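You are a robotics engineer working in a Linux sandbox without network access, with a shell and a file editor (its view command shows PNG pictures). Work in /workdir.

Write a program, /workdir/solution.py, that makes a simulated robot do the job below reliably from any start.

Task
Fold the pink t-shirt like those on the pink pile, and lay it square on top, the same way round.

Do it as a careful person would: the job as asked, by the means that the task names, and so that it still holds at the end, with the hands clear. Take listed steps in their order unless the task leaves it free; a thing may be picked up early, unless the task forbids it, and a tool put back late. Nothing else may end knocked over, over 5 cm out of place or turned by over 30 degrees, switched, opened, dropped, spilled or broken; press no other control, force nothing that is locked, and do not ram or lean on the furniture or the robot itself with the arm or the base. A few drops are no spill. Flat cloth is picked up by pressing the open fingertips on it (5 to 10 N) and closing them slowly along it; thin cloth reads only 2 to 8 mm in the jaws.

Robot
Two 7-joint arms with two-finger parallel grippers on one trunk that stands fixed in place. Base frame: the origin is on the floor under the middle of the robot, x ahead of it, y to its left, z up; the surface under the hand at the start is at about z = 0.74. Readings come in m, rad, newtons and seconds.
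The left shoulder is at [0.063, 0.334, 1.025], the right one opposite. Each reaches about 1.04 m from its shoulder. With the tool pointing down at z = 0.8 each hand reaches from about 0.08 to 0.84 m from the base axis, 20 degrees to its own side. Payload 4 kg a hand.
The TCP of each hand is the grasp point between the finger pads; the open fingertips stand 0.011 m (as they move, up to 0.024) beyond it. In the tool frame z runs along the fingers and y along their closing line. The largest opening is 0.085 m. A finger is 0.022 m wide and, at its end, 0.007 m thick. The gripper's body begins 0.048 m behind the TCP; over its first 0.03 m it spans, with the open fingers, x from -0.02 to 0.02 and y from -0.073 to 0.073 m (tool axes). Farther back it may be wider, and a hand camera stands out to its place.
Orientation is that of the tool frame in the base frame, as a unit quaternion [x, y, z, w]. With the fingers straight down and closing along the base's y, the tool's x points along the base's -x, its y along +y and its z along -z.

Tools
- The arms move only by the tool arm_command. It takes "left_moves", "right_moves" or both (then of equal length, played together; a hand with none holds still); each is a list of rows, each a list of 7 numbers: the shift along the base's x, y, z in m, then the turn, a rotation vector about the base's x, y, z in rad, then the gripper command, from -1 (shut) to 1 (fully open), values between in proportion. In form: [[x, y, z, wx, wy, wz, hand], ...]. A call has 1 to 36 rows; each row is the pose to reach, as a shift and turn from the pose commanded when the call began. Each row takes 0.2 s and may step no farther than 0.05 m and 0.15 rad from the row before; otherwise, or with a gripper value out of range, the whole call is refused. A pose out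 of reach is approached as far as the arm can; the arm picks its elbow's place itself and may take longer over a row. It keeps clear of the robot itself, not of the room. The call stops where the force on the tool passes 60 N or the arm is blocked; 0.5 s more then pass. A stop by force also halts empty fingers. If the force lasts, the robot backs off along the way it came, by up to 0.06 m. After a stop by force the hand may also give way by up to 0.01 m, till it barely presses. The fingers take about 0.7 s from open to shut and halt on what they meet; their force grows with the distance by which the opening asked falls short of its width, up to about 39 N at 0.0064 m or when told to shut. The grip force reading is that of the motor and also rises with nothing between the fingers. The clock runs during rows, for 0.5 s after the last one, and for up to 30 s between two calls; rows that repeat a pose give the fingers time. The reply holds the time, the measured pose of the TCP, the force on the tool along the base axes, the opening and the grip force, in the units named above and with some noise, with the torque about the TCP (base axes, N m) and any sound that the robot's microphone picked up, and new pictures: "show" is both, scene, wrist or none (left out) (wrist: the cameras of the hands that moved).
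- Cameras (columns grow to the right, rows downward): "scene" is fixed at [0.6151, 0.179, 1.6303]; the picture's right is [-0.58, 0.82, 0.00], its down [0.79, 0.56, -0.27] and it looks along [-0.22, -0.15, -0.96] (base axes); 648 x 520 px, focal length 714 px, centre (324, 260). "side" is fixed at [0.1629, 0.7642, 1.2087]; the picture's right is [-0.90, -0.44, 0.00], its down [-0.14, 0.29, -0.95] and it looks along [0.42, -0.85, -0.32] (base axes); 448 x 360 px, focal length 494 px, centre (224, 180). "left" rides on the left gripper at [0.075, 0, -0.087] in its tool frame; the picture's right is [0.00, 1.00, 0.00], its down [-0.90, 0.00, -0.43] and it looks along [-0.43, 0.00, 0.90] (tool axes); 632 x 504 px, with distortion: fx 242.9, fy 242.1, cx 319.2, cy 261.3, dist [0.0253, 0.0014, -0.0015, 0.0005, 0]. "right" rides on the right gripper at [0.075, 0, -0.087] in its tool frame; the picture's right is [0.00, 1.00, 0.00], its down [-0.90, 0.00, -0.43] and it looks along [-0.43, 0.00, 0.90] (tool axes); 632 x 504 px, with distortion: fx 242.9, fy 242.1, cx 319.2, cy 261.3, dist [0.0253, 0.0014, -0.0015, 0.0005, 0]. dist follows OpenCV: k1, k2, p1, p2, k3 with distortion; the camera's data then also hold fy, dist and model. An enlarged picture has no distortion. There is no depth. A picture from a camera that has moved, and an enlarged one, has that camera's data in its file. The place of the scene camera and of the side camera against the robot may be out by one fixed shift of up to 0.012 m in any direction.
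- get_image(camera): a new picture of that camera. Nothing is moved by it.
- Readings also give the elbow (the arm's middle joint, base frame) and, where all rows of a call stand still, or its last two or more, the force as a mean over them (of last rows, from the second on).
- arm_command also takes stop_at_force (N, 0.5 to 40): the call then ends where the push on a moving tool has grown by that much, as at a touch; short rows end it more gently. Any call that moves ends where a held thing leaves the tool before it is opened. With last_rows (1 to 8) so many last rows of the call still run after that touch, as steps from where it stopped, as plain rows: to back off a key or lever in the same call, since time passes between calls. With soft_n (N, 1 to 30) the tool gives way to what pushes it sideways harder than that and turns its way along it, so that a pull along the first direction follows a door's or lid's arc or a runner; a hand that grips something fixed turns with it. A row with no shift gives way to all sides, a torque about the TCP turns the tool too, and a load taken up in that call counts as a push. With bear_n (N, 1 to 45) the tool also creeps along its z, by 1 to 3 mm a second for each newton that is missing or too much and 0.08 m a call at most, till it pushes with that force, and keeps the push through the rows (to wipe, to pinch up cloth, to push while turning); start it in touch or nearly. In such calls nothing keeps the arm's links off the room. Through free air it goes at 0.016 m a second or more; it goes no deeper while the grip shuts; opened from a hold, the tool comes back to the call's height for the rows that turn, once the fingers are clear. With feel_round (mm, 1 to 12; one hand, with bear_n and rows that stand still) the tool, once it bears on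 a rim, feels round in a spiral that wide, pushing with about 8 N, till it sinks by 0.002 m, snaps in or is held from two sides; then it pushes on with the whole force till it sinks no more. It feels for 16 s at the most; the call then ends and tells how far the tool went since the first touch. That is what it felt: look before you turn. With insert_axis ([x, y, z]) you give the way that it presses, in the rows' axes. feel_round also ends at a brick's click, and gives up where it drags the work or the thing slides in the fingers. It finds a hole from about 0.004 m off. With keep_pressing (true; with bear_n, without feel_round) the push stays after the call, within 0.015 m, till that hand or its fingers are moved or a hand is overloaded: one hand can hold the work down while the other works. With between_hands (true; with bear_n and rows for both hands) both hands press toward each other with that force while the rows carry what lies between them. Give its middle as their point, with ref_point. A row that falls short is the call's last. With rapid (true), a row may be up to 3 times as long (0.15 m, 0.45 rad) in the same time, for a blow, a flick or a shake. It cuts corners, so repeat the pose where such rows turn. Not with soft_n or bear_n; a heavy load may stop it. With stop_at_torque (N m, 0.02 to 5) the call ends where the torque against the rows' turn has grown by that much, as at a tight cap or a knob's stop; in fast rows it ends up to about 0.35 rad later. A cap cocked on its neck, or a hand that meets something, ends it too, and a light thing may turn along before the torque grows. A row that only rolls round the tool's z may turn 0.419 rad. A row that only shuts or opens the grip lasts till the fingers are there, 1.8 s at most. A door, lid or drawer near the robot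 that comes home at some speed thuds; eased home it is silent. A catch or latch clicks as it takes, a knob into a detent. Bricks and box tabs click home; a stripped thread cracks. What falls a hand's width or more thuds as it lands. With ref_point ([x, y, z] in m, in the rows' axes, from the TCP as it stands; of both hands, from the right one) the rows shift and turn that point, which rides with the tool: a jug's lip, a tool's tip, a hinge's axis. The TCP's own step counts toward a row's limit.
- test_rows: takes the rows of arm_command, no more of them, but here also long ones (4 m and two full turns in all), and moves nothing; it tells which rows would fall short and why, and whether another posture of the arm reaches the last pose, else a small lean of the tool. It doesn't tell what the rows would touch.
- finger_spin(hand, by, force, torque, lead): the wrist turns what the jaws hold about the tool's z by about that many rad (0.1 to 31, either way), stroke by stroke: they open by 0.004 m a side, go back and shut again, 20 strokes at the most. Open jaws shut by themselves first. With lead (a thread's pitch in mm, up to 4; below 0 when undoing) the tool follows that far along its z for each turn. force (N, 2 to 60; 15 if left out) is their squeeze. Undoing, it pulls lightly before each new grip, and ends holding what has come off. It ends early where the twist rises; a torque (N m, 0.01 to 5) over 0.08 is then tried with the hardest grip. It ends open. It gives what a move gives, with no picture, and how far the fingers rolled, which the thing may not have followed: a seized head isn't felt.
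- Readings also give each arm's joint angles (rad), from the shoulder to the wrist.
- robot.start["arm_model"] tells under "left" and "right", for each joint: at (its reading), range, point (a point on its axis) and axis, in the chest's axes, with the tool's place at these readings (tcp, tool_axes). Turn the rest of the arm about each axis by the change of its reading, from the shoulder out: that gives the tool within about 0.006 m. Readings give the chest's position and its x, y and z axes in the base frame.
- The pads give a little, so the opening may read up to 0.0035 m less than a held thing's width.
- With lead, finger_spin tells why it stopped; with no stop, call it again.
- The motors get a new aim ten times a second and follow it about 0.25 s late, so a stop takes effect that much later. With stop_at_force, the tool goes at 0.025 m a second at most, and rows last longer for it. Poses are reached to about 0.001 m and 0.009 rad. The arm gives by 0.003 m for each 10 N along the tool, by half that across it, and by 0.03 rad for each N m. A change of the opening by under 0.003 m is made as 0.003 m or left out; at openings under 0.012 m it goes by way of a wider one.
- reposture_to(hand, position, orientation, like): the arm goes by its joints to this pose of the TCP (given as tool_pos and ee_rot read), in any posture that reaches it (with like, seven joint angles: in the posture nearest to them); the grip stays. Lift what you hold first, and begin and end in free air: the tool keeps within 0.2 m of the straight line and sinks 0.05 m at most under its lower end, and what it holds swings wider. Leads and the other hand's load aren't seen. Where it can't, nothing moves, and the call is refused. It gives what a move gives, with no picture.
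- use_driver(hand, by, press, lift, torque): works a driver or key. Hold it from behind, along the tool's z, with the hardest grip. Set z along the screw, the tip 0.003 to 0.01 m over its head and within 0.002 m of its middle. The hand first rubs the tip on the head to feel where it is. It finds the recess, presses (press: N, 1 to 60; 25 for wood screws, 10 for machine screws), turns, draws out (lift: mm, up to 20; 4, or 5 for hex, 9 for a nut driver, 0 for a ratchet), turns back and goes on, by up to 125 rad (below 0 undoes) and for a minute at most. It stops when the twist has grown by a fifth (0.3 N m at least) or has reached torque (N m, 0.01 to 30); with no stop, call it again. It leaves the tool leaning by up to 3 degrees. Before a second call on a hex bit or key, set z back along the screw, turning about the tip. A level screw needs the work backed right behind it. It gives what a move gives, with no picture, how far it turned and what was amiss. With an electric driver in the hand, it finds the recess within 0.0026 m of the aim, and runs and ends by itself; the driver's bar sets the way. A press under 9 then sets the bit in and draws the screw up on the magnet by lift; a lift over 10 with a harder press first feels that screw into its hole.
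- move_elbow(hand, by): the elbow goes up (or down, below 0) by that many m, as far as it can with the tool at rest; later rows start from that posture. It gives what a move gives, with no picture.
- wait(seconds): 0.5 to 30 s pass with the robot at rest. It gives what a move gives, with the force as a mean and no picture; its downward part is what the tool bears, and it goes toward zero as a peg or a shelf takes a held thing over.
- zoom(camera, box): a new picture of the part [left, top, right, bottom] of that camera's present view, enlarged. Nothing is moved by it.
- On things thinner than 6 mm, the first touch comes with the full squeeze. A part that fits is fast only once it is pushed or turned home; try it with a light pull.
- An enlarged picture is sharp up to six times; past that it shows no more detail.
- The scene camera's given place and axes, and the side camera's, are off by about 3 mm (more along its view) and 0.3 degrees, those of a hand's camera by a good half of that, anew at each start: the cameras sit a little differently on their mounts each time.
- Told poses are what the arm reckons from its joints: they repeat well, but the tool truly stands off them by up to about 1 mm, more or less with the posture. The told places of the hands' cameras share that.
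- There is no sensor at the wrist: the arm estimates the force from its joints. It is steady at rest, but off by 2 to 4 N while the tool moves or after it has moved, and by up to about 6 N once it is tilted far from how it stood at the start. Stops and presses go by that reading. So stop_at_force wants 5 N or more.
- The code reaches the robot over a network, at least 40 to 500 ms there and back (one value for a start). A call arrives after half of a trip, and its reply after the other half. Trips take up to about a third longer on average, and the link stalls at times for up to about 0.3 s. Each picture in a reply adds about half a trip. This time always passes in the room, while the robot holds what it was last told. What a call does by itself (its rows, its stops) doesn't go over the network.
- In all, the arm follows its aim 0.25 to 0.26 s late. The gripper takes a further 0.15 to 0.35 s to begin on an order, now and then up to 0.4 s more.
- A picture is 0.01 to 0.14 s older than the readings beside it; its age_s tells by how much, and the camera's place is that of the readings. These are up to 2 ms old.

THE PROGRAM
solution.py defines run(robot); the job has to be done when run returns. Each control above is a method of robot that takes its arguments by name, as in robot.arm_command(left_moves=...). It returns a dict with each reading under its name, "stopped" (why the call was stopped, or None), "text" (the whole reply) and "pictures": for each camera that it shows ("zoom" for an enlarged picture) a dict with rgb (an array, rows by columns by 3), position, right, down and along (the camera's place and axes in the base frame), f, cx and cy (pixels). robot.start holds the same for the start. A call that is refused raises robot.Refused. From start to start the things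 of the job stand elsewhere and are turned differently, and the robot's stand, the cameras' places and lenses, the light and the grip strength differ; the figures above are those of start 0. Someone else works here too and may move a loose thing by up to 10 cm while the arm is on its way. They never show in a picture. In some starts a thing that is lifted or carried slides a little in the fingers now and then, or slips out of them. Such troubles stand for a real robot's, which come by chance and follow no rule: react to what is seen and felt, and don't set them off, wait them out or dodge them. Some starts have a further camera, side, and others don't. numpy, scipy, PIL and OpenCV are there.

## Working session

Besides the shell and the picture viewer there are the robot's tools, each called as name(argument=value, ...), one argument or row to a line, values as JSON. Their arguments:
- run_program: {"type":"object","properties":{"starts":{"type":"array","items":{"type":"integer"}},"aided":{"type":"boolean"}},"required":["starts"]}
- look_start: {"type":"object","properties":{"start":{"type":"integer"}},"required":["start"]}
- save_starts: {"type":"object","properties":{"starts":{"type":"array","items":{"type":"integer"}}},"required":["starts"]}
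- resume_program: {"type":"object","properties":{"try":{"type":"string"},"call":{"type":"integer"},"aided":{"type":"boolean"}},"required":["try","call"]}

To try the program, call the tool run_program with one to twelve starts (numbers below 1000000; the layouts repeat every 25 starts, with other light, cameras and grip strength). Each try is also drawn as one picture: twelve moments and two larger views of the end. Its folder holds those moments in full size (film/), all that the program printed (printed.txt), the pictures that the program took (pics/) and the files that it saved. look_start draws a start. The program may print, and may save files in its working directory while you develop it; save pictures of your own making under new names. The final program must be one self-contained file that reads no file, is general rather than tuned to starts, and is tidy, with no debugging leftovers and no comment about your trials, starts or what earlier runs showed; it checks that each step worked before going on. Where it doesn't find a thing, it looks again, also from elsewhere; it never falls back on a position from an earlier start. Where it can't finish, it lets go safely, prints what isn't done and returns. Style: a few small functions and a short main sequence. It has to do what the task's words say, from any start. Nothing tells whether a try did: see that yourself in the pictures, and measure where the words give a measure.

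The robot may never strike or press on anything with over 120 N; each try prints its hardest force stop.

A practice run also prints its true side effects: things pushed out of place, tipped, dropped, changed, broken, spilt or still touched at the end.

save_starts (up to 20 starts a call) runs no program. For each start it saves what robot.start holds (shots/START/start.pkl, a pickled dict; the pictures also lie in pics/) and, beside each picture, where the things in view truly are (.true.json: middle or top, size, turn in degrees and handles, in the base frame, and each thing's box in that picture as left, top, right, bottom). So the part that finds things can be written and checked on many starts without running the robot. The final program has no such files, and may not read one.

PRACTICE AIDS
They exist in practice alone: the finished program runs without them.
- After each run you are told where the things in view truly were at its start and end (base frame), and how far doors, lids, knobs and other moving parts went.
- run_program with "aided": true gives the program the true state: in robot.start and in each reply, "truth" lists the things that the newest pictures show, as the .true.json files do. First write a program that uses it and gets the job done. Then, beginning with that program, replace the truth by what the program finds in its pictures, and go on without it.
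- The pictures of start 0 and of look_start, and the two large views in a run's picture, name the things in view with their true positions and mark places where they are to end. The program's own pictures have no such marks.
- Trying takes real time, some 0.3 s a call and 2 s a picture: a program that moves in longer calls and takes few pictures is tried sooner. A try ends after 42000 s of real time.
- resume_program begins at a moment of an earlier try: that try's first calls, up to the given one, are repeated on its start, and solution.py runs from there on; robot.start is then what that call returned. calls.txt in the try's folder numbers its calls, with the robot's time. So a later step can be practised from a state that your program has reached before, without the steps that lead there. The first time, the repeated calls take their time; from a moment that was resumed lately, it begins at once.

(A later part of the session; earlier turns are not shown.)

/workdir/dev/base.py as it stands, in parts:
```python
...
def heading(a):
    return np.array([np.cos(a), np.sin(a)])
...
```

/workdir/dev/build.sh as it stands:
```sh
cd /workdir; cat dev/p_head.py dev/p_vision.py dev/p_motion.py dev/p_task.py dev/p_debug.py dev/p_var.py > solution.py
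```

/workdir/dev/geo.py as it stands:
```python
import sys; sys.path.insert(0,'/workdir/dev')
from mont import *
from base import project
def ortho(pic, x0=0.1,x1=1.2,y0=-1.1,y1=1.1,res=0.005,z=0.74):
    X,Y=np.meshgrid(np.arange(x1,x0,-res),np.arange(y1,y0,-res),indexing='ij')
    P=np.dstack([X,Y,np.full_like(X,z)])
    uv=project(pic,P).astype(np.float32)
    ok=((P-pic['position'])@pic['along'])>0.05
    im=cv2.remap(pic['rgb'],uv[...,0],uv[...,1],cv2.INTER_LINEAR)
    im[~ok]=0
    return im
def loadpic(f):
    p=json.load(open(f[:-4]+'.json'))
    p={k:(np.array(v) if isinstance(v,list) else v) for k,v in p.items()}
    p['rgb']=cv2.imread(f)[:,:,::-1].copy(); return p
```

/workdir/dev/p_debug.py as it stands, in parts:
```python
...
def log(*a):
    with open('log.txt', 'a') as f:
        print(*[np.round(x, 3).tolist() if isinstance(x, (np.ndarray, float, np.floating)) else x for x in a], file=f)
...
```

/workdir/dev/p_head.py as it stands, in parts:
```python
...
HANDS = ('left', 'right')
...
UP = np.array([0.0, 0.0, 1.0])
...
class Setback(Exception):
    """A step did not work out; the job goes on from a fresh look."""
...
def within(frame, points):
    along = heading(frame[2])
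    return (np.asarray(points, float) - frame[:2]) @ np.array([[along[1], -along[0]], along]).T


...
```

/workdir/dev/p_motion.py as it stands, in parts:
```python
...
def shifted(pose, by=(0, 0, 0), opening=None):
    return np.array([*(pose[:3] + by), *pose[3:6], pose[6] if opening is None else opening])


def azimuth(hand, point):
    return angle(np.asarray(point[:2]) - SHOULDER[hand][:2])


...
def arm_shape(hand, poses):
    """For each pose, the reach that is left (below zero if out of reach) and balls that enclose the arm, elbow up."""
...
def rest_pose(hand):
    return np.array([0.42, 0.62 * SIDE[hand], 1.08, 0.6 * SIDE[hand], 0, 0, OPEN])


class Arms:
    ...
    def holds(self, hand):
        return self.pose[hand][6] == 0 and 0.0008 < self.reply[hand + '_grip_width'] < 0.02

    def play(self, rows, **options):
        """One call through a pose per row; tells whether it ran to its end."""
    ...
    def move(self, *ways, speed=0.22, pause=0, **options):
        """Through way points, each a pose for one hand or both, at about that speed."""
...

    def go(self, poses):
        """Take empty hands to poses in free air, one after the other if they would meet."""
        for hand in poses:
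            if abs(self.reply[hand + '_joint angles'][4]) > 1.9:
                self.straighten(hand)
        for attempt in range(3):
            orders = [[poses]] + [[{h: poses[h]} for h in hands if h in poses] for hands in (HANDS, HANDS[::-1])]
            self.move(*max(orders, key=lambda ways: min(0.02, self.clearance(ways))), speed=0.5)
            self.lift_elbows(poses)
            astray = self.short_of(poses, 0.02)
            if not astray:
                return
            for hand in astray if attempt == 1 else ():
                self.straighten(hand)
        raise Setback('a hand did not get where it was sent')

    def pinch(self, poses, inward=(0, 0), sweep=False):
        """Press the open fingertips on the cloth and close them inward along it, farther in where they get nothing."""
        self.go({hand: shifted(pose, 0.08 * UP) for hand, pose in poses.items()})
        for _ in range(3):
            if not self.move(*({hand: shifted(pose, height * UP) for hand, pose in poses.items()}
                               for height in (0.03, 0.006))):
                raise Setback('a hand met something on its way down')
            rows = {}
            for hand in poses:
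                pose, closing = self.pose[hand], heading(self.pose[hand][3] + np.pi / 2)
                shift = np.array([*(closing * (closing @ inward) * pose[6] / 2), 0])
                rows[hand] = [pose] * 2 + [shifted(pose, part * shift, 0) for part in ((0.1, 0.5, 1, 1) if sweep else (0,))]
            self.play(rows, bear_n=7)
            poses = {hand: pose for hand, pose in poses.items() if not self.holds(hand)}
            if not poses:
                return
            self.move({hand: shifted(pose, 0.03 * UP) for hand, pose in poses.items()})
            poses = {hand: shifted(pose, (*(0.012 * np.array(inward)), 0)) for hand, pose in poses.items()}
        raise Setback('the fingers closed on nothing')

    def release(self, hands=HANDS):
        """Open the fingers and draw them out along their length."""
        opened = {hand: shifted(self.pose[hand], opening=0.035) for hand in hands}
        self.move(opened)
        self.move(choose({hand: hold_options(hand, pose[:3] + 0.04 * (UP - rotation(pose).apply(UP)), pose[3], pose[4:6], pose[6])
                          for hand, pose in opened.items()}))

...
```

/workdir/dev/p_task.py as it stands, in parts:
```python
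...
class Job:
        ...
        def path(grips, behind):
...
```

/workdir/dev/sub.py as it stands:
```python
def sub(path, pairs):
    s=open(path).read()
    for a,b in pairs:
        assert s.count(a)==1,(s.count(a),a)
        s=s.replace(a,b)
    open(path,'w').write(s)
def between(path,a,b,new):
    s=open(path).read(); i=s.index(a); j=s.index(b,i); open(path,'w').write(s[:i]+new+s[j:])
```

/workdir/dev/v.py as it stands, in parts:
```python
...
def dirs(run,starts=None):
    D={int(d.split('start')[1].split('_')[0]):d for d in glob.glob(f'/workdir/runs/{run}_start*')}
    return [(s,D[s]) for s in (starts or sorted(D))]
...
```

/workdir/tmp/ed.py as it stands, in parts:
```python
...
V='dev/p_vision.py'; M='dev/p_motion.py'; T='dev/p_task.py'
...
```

```bash
cd /workdir && grep -n -A14 -E "^push" runs/017_start118/log.txt | cut -c1-260 | head -80; cat dev/grips.py
```

```text
113:push 0.3
114-#83 t=169.1 real=1268 rows=7 rapid | l:[0.4199, 0.6216, 1.1014] F[-1.6, -1.6, -0.4] w0.0851 e[0.22, 0.37, 1.41] q [-0.2, 0.4, 0.7, 1.3, -0.3, 1.6, 0.3] | r:[0.6065, -0.7361, 0.8885] F[1.5, -0.6, -0.3] w0.0847 e[0.38, -0.52, 1.22] q [-0.5, 1.1, 0.5, 0.6, -0
115-#84 t=171.3 real=1269 rows=4 | r:[0.6064, -0.7371, 0.7545] F[1.2, 1.2, 0.8] w0.0847 e[0.4, -0.52, 1.17] q [-0.5, 1.2, 0.5, 0.8, -0.5, 1.2, -1.1] 
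116-#85 t=175.8 real=1275 rows=19 | r:[0.7009, -0.4521, 0.7548] F[0.3, 2.3, 0.3] w0.0847 e[0.44, -0.34, 1.2] q [-0.0, 1.1, 0.5, 1.0, -0.5, 1.1, -1.5] 
117-#86 t=177.9 real=1276 rows=4 | r:[0.6979, -0.461, 0.887] F[-0.4, 0.6, 0.7] w0.0847 e[0.41, -0.35, 1.26] q [-0.0, 1.0, 0.5, 0.8, -0.4, 1.4, -1.5] 
118-#87 t=180.5 real=1278 rows=9 rapid | l:[0.4199, 0.6216, 1.1015] F[-0.9, -0.5, -0.5] w0.0851 e[0.22, 0.37, 1.41] q [-0.2, 0.4, 0.7, 1.3, -0.3, 1.6, 0.3] | r:[0.6987, -0.3144, 1.0604] F[0.0, -0.8, -0.6] w0.0847 e[0.34, -0.31, 1.34] q [0.1, 0.7, 0.2, 0.8, -0.
119-#88 get_image {'camera': 'right'}
120-   truth [0.736, -0.312, 0.771] -104.0
121-   truth [0.744, -0.321, 0.75] -106.0
122-#89 get_image {'camera': 'left'}
123-pile [0.739, -0.312, -0.245, 0.772]
124-swing 1.3 0 [13.3, 12.7, 13.5, 13.5, 11.3, 10.6, 11.6, 10.4, 10.1, 9.0, 11.5, 12.1, 9.4, 9.6, 13.5, 10.3, 9.9, 10.2]
125-#90 t=192.3 real=1294 rows=9 rapid | l:[0.6501, 0.0518, 0.8422] F[-1.3, -1.1, -0.9] w0.0405 e[0.38, 0.19, 1.27] q [0.4, 1.0, 0.1, 1.0, -0.1, 1.1, 1.1] | r:[0.663, -0.088, 0.8439] F[-0.1, -0.3, 0.0] w0.0395 e[0.39, -0.24, 1.26] q [0.3, 1.0, 0.2, 1.1, -0.6, 
126-#91 t=193.6 real=1305 rows=3 | l:[0.6517, 0.0516, 0.7709] F[-2.0, -1.8, 4.1] w0.0409 e[0.4, 0.19, 1.24] q [0.4, 1.0, 0.0, 1.0, -0.1, 1.0, 1.1] | r:[0.6638, -0.0876, 0.7728] F[-0.8, 1.3, 4.4] w0.0395 e[0.41, -0.23, 1.23] q [0.3, 1.1, 0.2, 1.1, -0.7, 1.1, -1
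127-#92 t=195.5 real=1346 rows=6 bear_n | l:[0.6717, 0.0523, 0.7716] F[-4.7, -1.8, 8.1] w0.0065 e[0.41, 0.19, 1.22] q [0.4, 1.1, 0.0, 0.9, -0.1, 1.1, 1.2] | r:[0.6834, -0.0839, 0.7731] F[-2.9, 1.9, 7.5] w0.0068 e[0.42, -0.23, 1.21] q [0.3, 1.1, 0.2, 1.0, -0.7,
--
212:push -0.285
213-#134 t=298.6 real=2019 rows=10 rapid | l:[0.4202, 0.62, 1.1036] F[-0.8, -2.3, 0.8] w0.0847 e[0.27, 0.35, 1.39] q [-0.0, 0.5, 1.1, 1.2, -0.4, 1.7, 0.5] | r:[0.769, -0.1902, 0.8926] F[-0.7, -0.3, 0.3] w0.0847 e[0.46, -0.38, 1.15] q [-0.1, 1.3, -1.2, 0.5, 0.9
214-#135 t=300.0 real=2020 rows=4 | r:[0.7706, -0.1856, 0.7597] F[1.0, -0.4, 0.4] w0.0847 e[0.47, -0.36, 1.09] q [-0.0, 1.4, -1.1, 0.5, 1.0, 1.4, 1.0] 
215-#136 t=305.2 real=2055 rows=19 | r:[0.7154, -0.4421, 0.7622] F[0.4, 2.0, -0.8] w0.0847 e[0.46, -0.4, 1.12] q [-0.2, 1.4, -0.8, 0.7, 1.2, 1.6, 1.0] 
216-#137 t=306.7 real=2056 rows=4 | r:[0.7174, -0.432, 0.8955] F[1.0, 0.9, -0.6] w0.0847 e[0.45, -0.38, 1.18] q [-0.1, 1.2, -0.8, 0.6, 1.2, 1.8, 1.1] 
217-#138 t=309.4 real=2057 rows=10 rapid | l:[0.4203, 0.6201, 1.1034] F[-1.3, -2.0, 0.2] w0.0847 e[0.27, 0.35, 1.39] q [-0.0, 0.5, 1.1, 1.2, -0.4, 1.7, 0.5] | r:[0.6319, -0.5813, 1.0957] F[0.3, 0.7, -0.1] w0.0847 e[0.29, -0.53, 1.32] q [-0.7, 0.8, -0.9, 0.7, 0
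218-#139 get_image {'camera': 'right'}
219-   truth [[0.805, -0.554, 0.793], [0.782, -0.648, 0.791], [0.702, -0.501, 0.79], [0.695, -0.594, 0.794]] [0.793, -0.577, 0.79] 0.24 0.829 [[0.562, -0.638, 0.787], [0.783, -0.675, 0.776], [0.802, -0.491, 0.78], [0.604, -0.464, 0.802]]
220-   truth [0.68, -0.584, 0.771] -105.0
221-   truth [0.689, -0.584, 0.75] -107.0
222-#140 get_image {'camera': 'left'}
223-returned [0.035, 0.013]
224:push -0.016
225-#141 t=312.6 real=2060 rows=10 rapid | l:[0.42, 0.6205, 1.1034] F[-1.0, -1.9, -0.2] w0.0847 e[0.27, 0.35, 1.39] q [-0.0, 0.5, 1.1, 1.2, -0.4, 1.7, 0.5] | r:[0.7008, -0.419, 0.8958] F[1.5, 1.1, 0.3] w0.0847 e[0.43, -0.41, 1.21] q [-0.2, 1.1, -0.9, 0.8, 1.2,
226-#142 t=314.1 real=2061 rows=4 | r:[0.7009, -0.4188, 0.7618] F[0.7, -0.2, 1.0] w0.0847 e[0.46, -0.41, 1.14] q [-0.2, 1.3, -0.8, 0.9, 1.3, 1.5, 0.9] 
227-#143 t=315.7 real=2066 rows=5 | r:[0.6998, -0.4357, 0.7617] F[1.5, 0.0, 0.3] w0.0847 e[0.45, -0.42, 1.15] q [-0.2, 1.3, -0.8, 0.9, 1.3, 1.5, 0.9] 
228-#144 t=317.9 real=2067 rows=4 | r:[0.7006, -0.4243, 0.8952] F[1.1, 1.5, -0.2] w0.0847 e[0.43, -0.41, 1.21] q [-0.2, 1.1, -0.9, 0.8, 1.2, 1.7, 1.1] 
229-#145 t=320.5 real=2069 rows=10 rapid | l:[0.4203, 0.6202, 1.1033] F[-1.3, -2.6, 0.4] w0.0847 e[0.27, 0.35, 1.39] q [-0.0, 0.5, 1.1, 1.2, -0.4, 1.7, 0.5] | r:[0.6376, -0.5773, 1.0942] F[1.6, 0.3, -0.6] w0.0847 e[0.29, -0.53, 1.31] q [-0.7, 0.8, -0.9, 0.7, 0
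230-#146 get_image {'camera': 'right'}
231-   truth [[0.805, -0.556, 0.793], [0.783, -0.651, 0.791], [0.701, -0.504, 0.79], [0.696, -0.598, 0.794]] [0.793, -0.58, 0.79] 0.24 0.829 [[0.563, -0.642, 0.787], [0.785, -0.678, 0.776], [0.802, -0.494, 0.78], [0.604, -0.468, 0.802]]
232-   truth [0.681, -0.587, 0.771] -105.0
233-   truth [0.69, -0.588, 0.75] -106.0
234-#147 get_image {'camera': 'left'}
235-returned [0.035, 0.01]
236-#148 t=322.8 real=2071 rows=1 | l:[0.4203, 0.6201, 1.1034] F[-1.3, -2.6, 0.4] w0.0348 e[0.27, 0.35, 1.39] q [-0.0, 0.5, 1.1, 1.2, -0.4, 1.7, 0.5] 
237-#149 t=324.0 real=2072 rows=2 | l:[0.4204, 0.6206, 1.1837] F[-1.0, -0.2, 0.3] w0.0348 e[0.26, 0.37, 1.39] q [-0.2, 0.5, 1.1, 0.9, -0.5, 1.9, 0.4] 
238-#150 t=325.5 real=2072 rows=1 rapid | l:[0.4203, 0.6209, 1.1034] F[-2.0, -2.3, 0.0] w0.0851 e[0.27, 0.35, 1.39] q [-0.1, 0.5, 1.1, 1.2, -0.4, 1.7, 0.5] 
import re,glob,sys,numpy as np
sys.path.insert(0,'/workdir'); from solution import *
rows=[]
for run in sys.argv[1:]:
  for d in sorted(glob.glob(f'/workdir/runs/{run}_*')):
    L=open(d+'/log.txt').read()
    for m in re.finditer(r'^grip \S+ \S+ (\[.*?\]) (\[.*?\])',L,re.M):
        calls=re.findall(r'^#\d+ t=(\S+) .*',L[:m.start()],re.M); line=re.findall(r'^#.*bear_n.*',L[:m.start()],re.M)[-1]
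        nxt=re.search(r'^#\d+ t=.*',L[m.end():],re.M).group(0); w2=re.findall(r' w([\d.]+)',nxt)
        pk=eval(re.findall(r'^packet (\[[^]]*\]) (\[[^]]*\])',L[:m.start()],re.M)[-1][0]); sz=eval(re.findall(r'^packet (\[[^]]*\]) (\[[^]]*\])',L[:m.start()],re.M)[-1][1])
        for k,(p,F,w) in enumerate(re.findall(r':(\[.*?\]) F(\[.*?\]) w([\d.]+)',line)):
            o=eval(m.group(k+1)); lean=np.hypot(*o[1:]); tip=np.array(eval(p))+TIP*rotation(np.array([0,0,0,*o,0])).apply(UP)
            rows.append((float(w),w2[k],d[-12:].replace('_start',' '),'lr'[k],'lean %.1f'%lean,'low %.4f'%(tip[2]-.011*np.sin(lean)-.74),'F',F,'dt %.1f'%(float(calls[-1])-float(calls[-2])),np.round(within(np.array(pk),tip[:2])-(0,sz[1]/2),3),round(sz[0]/2,3)))
for r in sorted(rows,key=lambda r:r[0]): print(*r)
```

```bash
cd /workdir && python3 dev/grips.py 015 017; sed -n 128,152p runs/017_start106/log.txt | cut -c1-420
```

```text
0.0023 0.0021 017 108 l lean 0.8 low 0.0064 F [0.9, -0.2, 6.3] dt 2.2 [-0.059 -0.035] 0.095
0.0025 0.0015 017 123 l lean 0.1 low 0.0048 F [-0.5, -0.5, 7.1] dt 1.9 [-0.083 -0.055] 0.097
0.0029 0.0021 s/015 4 l lean 0.6 low 0.0064 F [-1.3, 2.0, 6.1] dt 2.0 [-0.058 -0.027] 0.099
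0.0036 0.0029 017 106 l lean 0.6 low 0.0063 F [-0.4, 6.2, 10.1] dt 1.8 [-0.057 -0.028] 0.097
0.004 0.0033 017 120 r lean 0.9 low 0.0049 F [-2.7, 0.0, 3.1] dt 2.0 [ 0.061 -0.03 ] 0.091
0.0043 0.0039 /015 24 l lean 0.8 low 0.0067 F [-3.8, 2.5, 2.9] dt 2.0 [-0.06  -0.028] 0.1
0.0045 0.0036 017 103 r lean 0.0 low 0.0093 F [-1.3, 1.3, 6.8] dt 1.9 [ 0.071 -0.026] 0.093
0.005 0.005 /015 22 l lean 0.6 low 0.0056 F [-1.1, 2.1, 11.3] dt 2.0 [-0.057 -0.028] 0.094
0.005 0.0036 017 120 l lean 0.1 low 0.0063 F [1.9, -0.9, 5.6] dt 2.0 [-0.063 -0.034] 0.091
0.0051 0.0049 s/015 2 l lean 0.9 low 0.0055 F [2.4, 5.7, 12.6] dt 1.8 [-0.065 -0.029] 0.096
0.0051 0.0041 s/015 2 r lean 0.4 low 0.0055 F [-1.0, 2.7, 7.8] dt 1.8 [ 0.087 -0.025] 0.096
0.0051 0.0045 s/015 9 l lean 0.7 low 0.0057 F [-0.1, -0.5, 6.9] dt 1.8 [-0.055 -0.027] 0.096
0.0051 0.0045 017 114 l lean 0.1 low 0.0061 F [0.1, -2.5, 6.1] dt 1.8 [-0.077 -0.037] 0.096
0.0051 0.0048 017 114 r lean 0.3 low 0.0064 F [-0.3, -1.5, 7.7] dt 1.8 [ 0.067 -0.028] 0.096
0.0052 0.0044 017 108 r lean 0.3 low 0.0053 F [-1.8, 1.0, 5.9] dt 2.2 [ 0.083 -0.027] 0.095
0.0053 0.0044 017 117 l lean 0.0 low 0.0061 F [2.0, -2.7, 6.5] dt 2.1 [-0.077 -0.035] 0.092
0.0055 0.0048 s/015 0 l lean 0.0 low 0.0076 F [0.2, -1.6, 5.8] dt 1.7 [-0.07  -0.031] 0.092
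0.0055 0.0051 /015 24 r lean 0.4 low 0.0070 F [-0.8, 0.7, 6.9] dt 2.0 [ 0.084 -0.028] 0.1
0.0055 0.0048 017 117 r lean 0.8 low 0.0051 F [-2.2, -0.9, 7.0] dt 2.1 [ 0.07 -0.03] 0.092
0.0056 0.0053 017 103 l lean 0.6 low 0.0066 F [-1.3, 2.2, 6.9] dt 1.9 [-0.059 -0.031] 0.093
0.0057 0.0048 017 116 r lean 0.9 low 0.0057 F [0.1, -4.2, 11.7] dt 1.9 [ 0.062 -0.026] 0.094
0.0058 0.005 /015 21 l lean 0.6 low 0.0065 F [-1.0, 2.2, 8.6] dt 2.0 [-0.058 -0.029] 0.098
0.0059 0.0049 /015 10 l lean 0.1 low 0.0061 F [-2.1, -3.9, 8.2] dt 1.8 [-0.067 -0.03 ] 0.097
0.006 0.0055 s/015 0 r lean 0.6 low 0.0066 F [-0.1, 1.2, 6.8] dt 1.7 [ 0.059 -0.028] 0.092
0.006 0.0056 /015 13 l lean 0.0 low 0.0078 F [0.5, -0.9, 7.5] dt 1.9 [-0.071 -0.027] 0.095
0.006 0.0056 /015 13 r lean 0.6 low 0.0053 F [0.8, -3.0, 8.6] dt 1.9 [ 0.058 -0.031] 0.095
0.006 0.0057 s/015 5 l lean 0.0 low 0.0078 F [-0.6, -1.4, 8.7] dt 1.7 [-0.071 -0.032] 0.101
0.006 0.0057 s/015 5 r lean 0.6 low 0.0066 F [0.8, -0.1, 6.2] dt 1.7 [ 0.058 -0.03 ] 0.101
0.006 0.0053 s/015 7 l lean 0.0 low 0.0071 F [-2.1, -2.7, 6.9] dt 1.9 [-0.073 -0.03 ] 0.098
0.006 0.0052 017 104 l lean 0.5 low 0.0061 F [1.4, 0.3, 8.2] dt 2.0 [-0.067 -0.032] 0.098
0.006 0.0055 017 123 r lean 0.5 low 0.0071 F [-0.4, -0.4, 7.0] dt 1.9 [ 0.068 -0.035] 0.097
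0.0061 0.0047 s/015 4 r lean 0.0 low 0.0085 F [-1.1, 1.6, 6.1] dt 2.0 [ 0.071 -0.033] 0.099
0.0061 0.0049 017 107 l lean 0.0 low 0.0061 F [0.2, -2.7, 6.5] dt 1.8 [-0.081 -0.033] 0.092
0.0061 0.0057 017 116 l lean 0.1 low 0.0065 F [0.8, -2.4, 6.6] dt 1.9 [-0.065 -0.034] 0.094
0.0063 0.0056 /015 10 r lean 0.9 low 0.0066 F [-0.4, -1.9, 6.1] dt 1.8 [ 0.06  -0.029] 0.097
0.0063 0.0057 s/015 9 r lean 0.2 low 0.0062 F [-1.8, 3.0, 5.5] dt 1.8 [ 0.078 -0.03 ] 0.096
0.0065 0.0053 s/015 1 l lean 0.7 low 0.0061 F [1.4, 4.1, 11.3] dt 1.8 [-0.057 -0.03 ] 0.095
0.0065 0.0055 017 106 r lean 0.0 low 0.0081 F [1.1, 0.3, 6.1] dt 1.8 [ 0.07  -0.031] 0.097
0.0065 0.0055 017 118 r lean 0.9 low 0.0068 F [0.7, -1.4, 4.1] dt 2.3 [ 0.058 -0.028] 0.092
0.0065 0.0051 017 119 l lean 0.0 low 0.0064 F [-1.0, -3.0, 7.3] dt 2.0 [-0.084 -0.036] 0.091
0.0068 0.0065 s/015 1 r lean 0.2 low 0.0070 F [-0.4, 3.0, 7.5] dt 1.8 [ 0.079 -0.029] 0.095
0.0068 0.0065 /015 21 r lean 0.0 low 0.0078 F [0.0, 0.4, 5.3] dt 2.0 [ 0.071 -0.028] 0.098
0.0068 0.0056 017 104 r lean 0.1 low 0.0059 F [0.7, 1.4, 6.0] dt 2.0 [ 0.083 -0.033] 0.098
0.0068 0.0061 017 118 l lean 0.5 low 0.0074 F [-4.8, -2.5, 7.0] dt 2.3 [-0.09  -0.036] 0.092
0.0068 0.0068 017 119 r lean 0.4 low 0.0038 F [-0.4, -3.7, 9.9] dt 2.0 [ 0.067 -0.034] 0.091
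0.0069 0.006 s/015 7 r lean 0.6 low 0.0065 F [0.5, -1.0, 6.5] dt 1.9 [ 0.059 -0.03 ] 0.098
0.0072 0.0061 017 107 r lean 0.4 low 0.0056 F [0.8, -4.5, 7.2] dt 1.8 [ 0.066 -0.033] 0.092
0.0076 0.0073 /015 22 r lean 0.1 low 0.0062 F [0.5, 0.8, 5.3] dt 2.0 [ 0.075 -0.035] 0.094
#95 t=204.3 real=1521 rows=7 rapid | l:[0.3444, 0.309, 0.9305] F[-0.1, 1.5, 0.0] w0.0528 e[-0.01, 0.25, 1.43] q [-0.9, -0.2, -1.2, 2.5, 0.4, 0.3, -1.1] | r:[0.4773, 0.0298, 0.9081] F[-0.9, 0.5, -0.8] w0.0533 e[0.27, -0.16, 1.35] q [0.7, 0.7, 0.0, 1.3, -0.0, 1.1, -0.6]  NOTE left hand out of reach, approached as far as the arm can: row 5 (row 5: joint 4 at its end (1 is at the shoulder); short by 0.018 m and 0.035 rad
#96 t=206.1 real=1522 rows=2 rapid | l:[0.3446, 0.3044, 0.9294] F[-0.2, 2.8, 1.7] w0.0401 e[-0.0, 0.26, 1.44] q [-0.9, -0.2, -1.2, 2.5, 0.6, 0.3, -1.3] | r:[0.4651, 0.1166, 0.8761] F[1.3, -1.1, 1.1] w0.0403 e[0.28, -0.1, 1.31] q [0.8, 0.8, -0.0, 1.1, 0.0, 1.2, -0.6]  NOTE left hand out of reach, approached as far as the arm can: row 1 (row 1: joint 4 at its end (1 is at the shoulder); short by 0.081 m and 0.122 rad)
#97 t=207.5 real=1523 rows=2 | l:[0.3436, 0.3041, 1.0114] F[1.2, 2.4, 0.1] w0.0401 e[-0.08, 0.28, 1.42] q [-0.4, -0.4, -0.6, 2.3, 0.2, 0.7, -0.9] 
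REPOSTURE clock: 211.2
left_tool_pos: [0.4199, 0.6199, 1.104]
left_ee_rot: [0.956, 0.295, 0.001, 0.0]
left_force: [-0.5, -0.2, -1.0]
left_torque: [-0.06, -0.25, 0.15]
left_grip_width: 0.0401
left_grasp_force: 0.0
left_joint angles: [-0.723, 0.36, -0.066, 1.229, 0.024, 1.552, 0.061]
left_elbow: [0.167, 0.4319, 1.419]
right_tool_pos: [0.4651, 0.1166, 0.8761]
right_ee_rot: [0.995, 0.096, 0.0, 0.0]
right_force: [1.8, -1.1, -2.4]
right_torque: [0.3, 0.26, 0.15]
right_grip_width: 0.0403
right_grasp_force: 0.0
right_joint angles: [0.829, 0.838, -0.005, 1.126, 0.005, 1.178, -0.642]
right_elbow: [0.275, -0.103, 
#98 reposture_to {'hand': 'left', 'position': [0.42, 0.62, 1.1045], 'orientation': [0.955336489125606, 0.29552020666133955, 0.0, 0.0], 'like': [-0.68, 0.4, 0.0, 1.25, 0.0, 1.5, 0.0]}
#99 t=213.4 real=1526 rows=4 | r:[0.4653, 0.1167, 1.0132] F[-1.3, -1.0, 2.4] w0.0403 e[0.26, -0.12, 1.33] q [0.8, 0.8, -0.0, 0.8, 0.0, 1.5, -0.6] 
REPOSTURE clock: 218.2
left_tool_pos: [0.4203, 0.6198, 1.1043]
left_ee_rot: [0.956, 0.295, 0.001, -0.001]
```

```bash
cd /workdir/dev && cat > tops.py <<'EOF'
from lays import *
run=sys.argv[1]
T=r'truth (\[\[.*?\]\]) (\[.*?\]) ([\d.]+) ([\d.]+) (\[\[.*\]\])'
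for s,d in dirs(run,None):
    L=open(d+'/log.txt').read(); out=[]
    for m in re.finditer(r'^(frame|packet|check) (\[[^]]*\])(.*)',L,re.M):
        t=re.findall(T,L[:m.start()])[-1]
        out.append('%s %s %2.0f'%(m.group(1)[0],t[2],(float(t[3])-(.78 if m.group(1)=='check' else .74))*1000))
    f=np.array(eval(re.findall(r'^pile (\[[^]]*\])',L[:m.start()],re.M)[-1])); c=np.array(eval(t[4]))
    print(s,' | '.join(out),np.round(np.c_[within(f,c[:,:2]),c[:,2]-.78]*1000).astype(int).tolist())
EOF
python3 tops.py 017; python3 - <<'EOF'
import json,glob
for f in glob.glob('/workdir/shots/107/pics/*.true.json')[:2]:
    print(json.dumps(json.load(open(f)))[:1800])
EOF
```

```text
103 f 0.69 41 | f 0.47 41 | p 0.24 47 | p 0.24 44 | c 0.26 41 | c 0.26 41 | c 0.26 41 [[-75, -108, 14], [90, -104, 16], [103, 110, 16], [-89, 121, 3]]
104 f 0.71 30 | f 0.48 41 | p 0.25 40 | p 0.25 38 | c 0.26 37 [[-91, -105, 14], [84, -115, 21], [104, 107, 7], [-86, 118, -3]]
106 f 0.68 33 | f 0.47 43 | p 0.23 47 | p 0.24 45 | f 0.7 23 | f 0.48 31 | p 0.24 44 | p 0.24 42 | c 0.3 37 | c 0.3 36 | c 0.3 37 [[93, -106, 18], [127, 112, 2], [-111, 124, -38], [-83, -87, 14]]
107 f 0.72 26 | f 0.48 31 | p 0.25 36 | p 0.25 34 | c 0.25 44 [[90, -107, 23], [95, 111, 10], [-104, 106, 0], [-84, -104, 20]]
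108 f 0.72 34 | f 0.48 48 | p 0.24 41 | p 0.25 42 | c 0.28 39 | c 0.27 42 | c 0.27 42 [[92, -100, 27], [117, 123, 2], [-98, 134, 26], [-84, -87, 19]]
114 f 0.71 25 | f 0.48 33 | p 0.25 35 | p 0.24 35 | c 0.27 32 | c 0.26 33 | c 0.26 33 [[87, -99, 27], [100, 118, 15], [-107, 113, 8], [-89, -103, 16]]
116 f 0.7 34 | f 0.47 34 | p 0.24 47 | p 0.25 44 | c 0.27 36 | c 0.27 36 | c 0.27 36 [[-92, -104, 18], [79, -99, 18], [104, 106, 7], [-109, 114, 11]]
117 f 0.72 29 | f 0.48 32 | p 0.25 38 | p 0.24 36 | c 0.27 36 | c 0.26 40 | c 0.26 43 [[-89, -97, 12], [86, -103, 24], [99, 115, 17], [-107, 110, 5]]
118 f 0.7 33 | f 0.46 36 | p 0.23 51 | p 0.23 49 | c 0.24 50 | c 0.24 49 | c 0.24 50 [[90, -116, 7], [88, 110, -4], [-96, 95, 0], [-88, -105, 22]]
119 f 0.72 35 | f 0.46 37 | p 0.23 49 | p 0.23 46 | c 0.24 42 [[-89, -111, 27], [81, -115, 18], [96, 101, 8], [-92, 103, 12]]
120 f 0.71 25 | f 0.46 36 | p 0.23 44 | p 0.24 41 | c 0.26 35 | c 0.26 37 | c 0.26 38 [[-81, -108, 16], [72, -98, 21], [105, 118, 13], [-95, 127, 15]]
123 f 0.73 28 | f 0.48 30 | p 0.25 42 | p 0.24 38 | c 0.3 43 | c 0.29 43 | c 0.29 43 [[88, -105, 25], [106, 107, -21], [-110, 120, 4], [-86, -99, 10]]
{"time_s": 0.0, "things": [{"name": "pink t-shirt", "centre": [0.408, 0.217, 0.766], "corners": [[0.314, 0.305, 0.748], [0.334, 0.081, 0.756], [0.502, 0.2, 0.762], [0.507, 0.322, 0.742]], "top_z": 0.82, "own_corners": [[0.364, 0.24, 0.742], [0.414, 0.203, 0.767], [0.323, 0.31, 0.742], [0.375, 0.136, 0.741]], "lies_open": 0.2, "neck": [0.492, 0.311, 0.743], "box": [138, 267, 285, 360]}, {"name": "folded pink t-shirt", "centre": [0.453, -0.207, 0.771], "size": [0.215, 0.244, 0.021], "yaw": -106.0, "tilt": 0, "foot_top_z": [0.761, 0.781], "box": [0, 225, 79, 276]}, {"name": "folded pink t-shirt", "centre": [0.463, -0.207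, 0.75], "size": [0.215, 0.244, 0.021], "yaw": -108.0, "tilt": 0, "foot_top_z": [0.738, 0.762], "box": [0, 259, 77, 288]}]}
{"time_s": 0.0, "things": [{"name": "pink t-shirt", "centre": [0.408, 0.217, 0.766], "corners": [[0.314, 0.305, 0.748], [0.334, 0.081, 0.756], [0.502, 0.2, 0.762], [0.507, 0.322, 0.742]], "top_z": 0.82, "own_corners": [[0.364, 0.24, 0.742], [0.414, 0.203, 0.767], [0.323, 0.31, 0.742], [0.375, 0.136, 0.741]], "lies_open": 0.2, "neck": [0.492, 0.311, 0.743], "box": [199, 217, 434, 382]}, {"name": "folded pink t-shirt", "centre": [0.453, -0.207, 0.771], "size": [0.215, 0.244, 0.021], "yaw": -106.0, "tilt": 0, "foot_top_z": [0.761, 0.781], "box": [0, 431, 120, 520]}, {"name": "folded pink t-shirt", "centre": [0.463, -0.207, 0.75], "size": [0.215, 0.244, 0.021], "yaw": -108.0, "tilt": 0, "foot_top_z": [0.738, 0.762], "box": [94, 436, 131, 520]}]}
```

```bash
cd /workdir && cp dev/p_task.py dev/old_task_017.py && cp dev/p_motion.py dev/old_motion_017.py && cp dev/p_vision.py dev/old_vision_017.py && cd dev && python3 - <<'EOF'
from sub import *
sub('p_motion.py',[
("""    def go(self, poses):
""","""    def half_way(self, hand, goal):
        \"\"\"A pose half way to a goal, and as far ahead as it takes to pass the hand's own shoulder.\"\"\"
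        def slack(middle):
            track = [np.linspace(end, middle, 6)[1:] for end in (self.pose[hand], goal)]
            return min(0.005, arm_shape(hand, np.vstack(track))[0].min())

        return max((shifted((self.pose[hand] + goal) / 2, (ahead, 0, 0)) for ahead in (0, 0.06, 0.12, 0.18)), key=slack)

    def go(self, poses):
"""),
("""            orders = [[poses]] + [[{h: poses[h]} for h in hands if h in poses] for hands in (HANDS, HANDS[::-1])]
""","""            ways = [{hand: self.half_way(hand, pose) for hand, pose in poses.items()}, poses]
            orders = [ways] + [[{h: way[h]} for h in hands if h in poses for way in ways] for hands in (HANDS, HANDS[::-1])]
"""),
])
between('p_motion.py',"    def pinch(self","    def release(", '''    def pinch(self, poses, inward, sweep=False, thickness=0.0):
        """Press the open fingertips on the cloth and close them along it; with sweep, the inner one stays put.

        A hand that gets less than the thickness tries again, and farther in if it got nothing.
        """
        self.go(raised(poses, 0.08))
        for force, least in ((V['press'] if thickness else 7, thickness), (9, thickness), (10, thickness), (10, 0)):
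            if not self.move(raised(poses, 0.03), raised(poses, 0.006)):
                raise Setback('a hand met something on its way down')
            rows = {}
            for hand in poses:
                pose, closing = self.pose[hand], heading(self.pose[hand][3] + np.pi / 2)
                shift = np.array([*(closing * (closing @ inward) * pose[6] / 2), 0])
                rows[hand] = [pose] * 2 + [shifted(pose, part * shift, 0) for part in ((0.1, 0.5, 1, 1) if sweep else (0,))]
            self.play(rows, bear_n=force)
            empty = [hand for hand in poses if not self.holds(hand)]
            poses = {h: pose for h, pose in poses.items() if h in empty or self.reply[h + '_grip_width'] < least}
            if not poses:
                return
            log('again', *[(h, self.reply[h + '_grip_width']) for h in poses])
            self.move(raised(poses, 0.01), pause=2)
            self.move(raised(poses, 0.03))
            poses = {hand: shifted(pose, (*(0.012 * (hand in empty) * inward), 0)) for hand, pose in poses.items()}
        raise Setback('the fingers closed on nothing')

''')
sub('p_motion.py',[("def azimuth(hand, point):","def raised(poses, by):\n    return {hand: shifted(pose, by * UP) for hand, pose in poses.items()}\n\n\ndef azimuth(hand, point):")])
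EOF
cd /workdir; python3 - <<'EOF'
import re,glob,numpy as np,sys
sys.path.insert(0,'/workdir'); from solution import *
# how small does span get before joint 4 ends (2.5 rad)
print(np.sqrt(.421**2+.315**2+2*.421*.315*np.cos(2.5)))
a=rest_pose('left'); b=np.array([.31,.17,.826,.25,.58,.15,.04])
print(arm_shape('left',np.linspace(a,b,11))[0].round(3))
EOF
grep -n "^#9[0-4] " runs/017_start106/log.txt | cut -c1-330
```

```text
0.25294006967755583
[ 0.039  0.014 -0.008 -0.028 -0.044 -0.057 -0.061 -0.053 -0.028 -0.032
 -0.016]
121:#90 get_image {'camera': 'left'}
122:#91 get_image {'camera': 'right'}
124:#92 t=199.6 real=1517 rows=10 rapid | l:[0.4203, 0.6191, 1.1053] F[-0.7, 0.4, -0.6] w0.0852 e[0.18, 0.42, 1.42] q [-0.6, 0.4, 0.1, 1.2, -0.0, 1.6, 0.1] | r:[0.535, -0.3989, 1.0652] F[-0.3, 1.0, 0.9] w0.0852 e[0.23, -0.34, 1.41] q [-0.0, 0.4, 0.2, 1.3, -0.1, 1.5, 0.1] 
125:#93 get_image {'camera': 'right'}
126:#94 get_image {'camera': 'left'}
```

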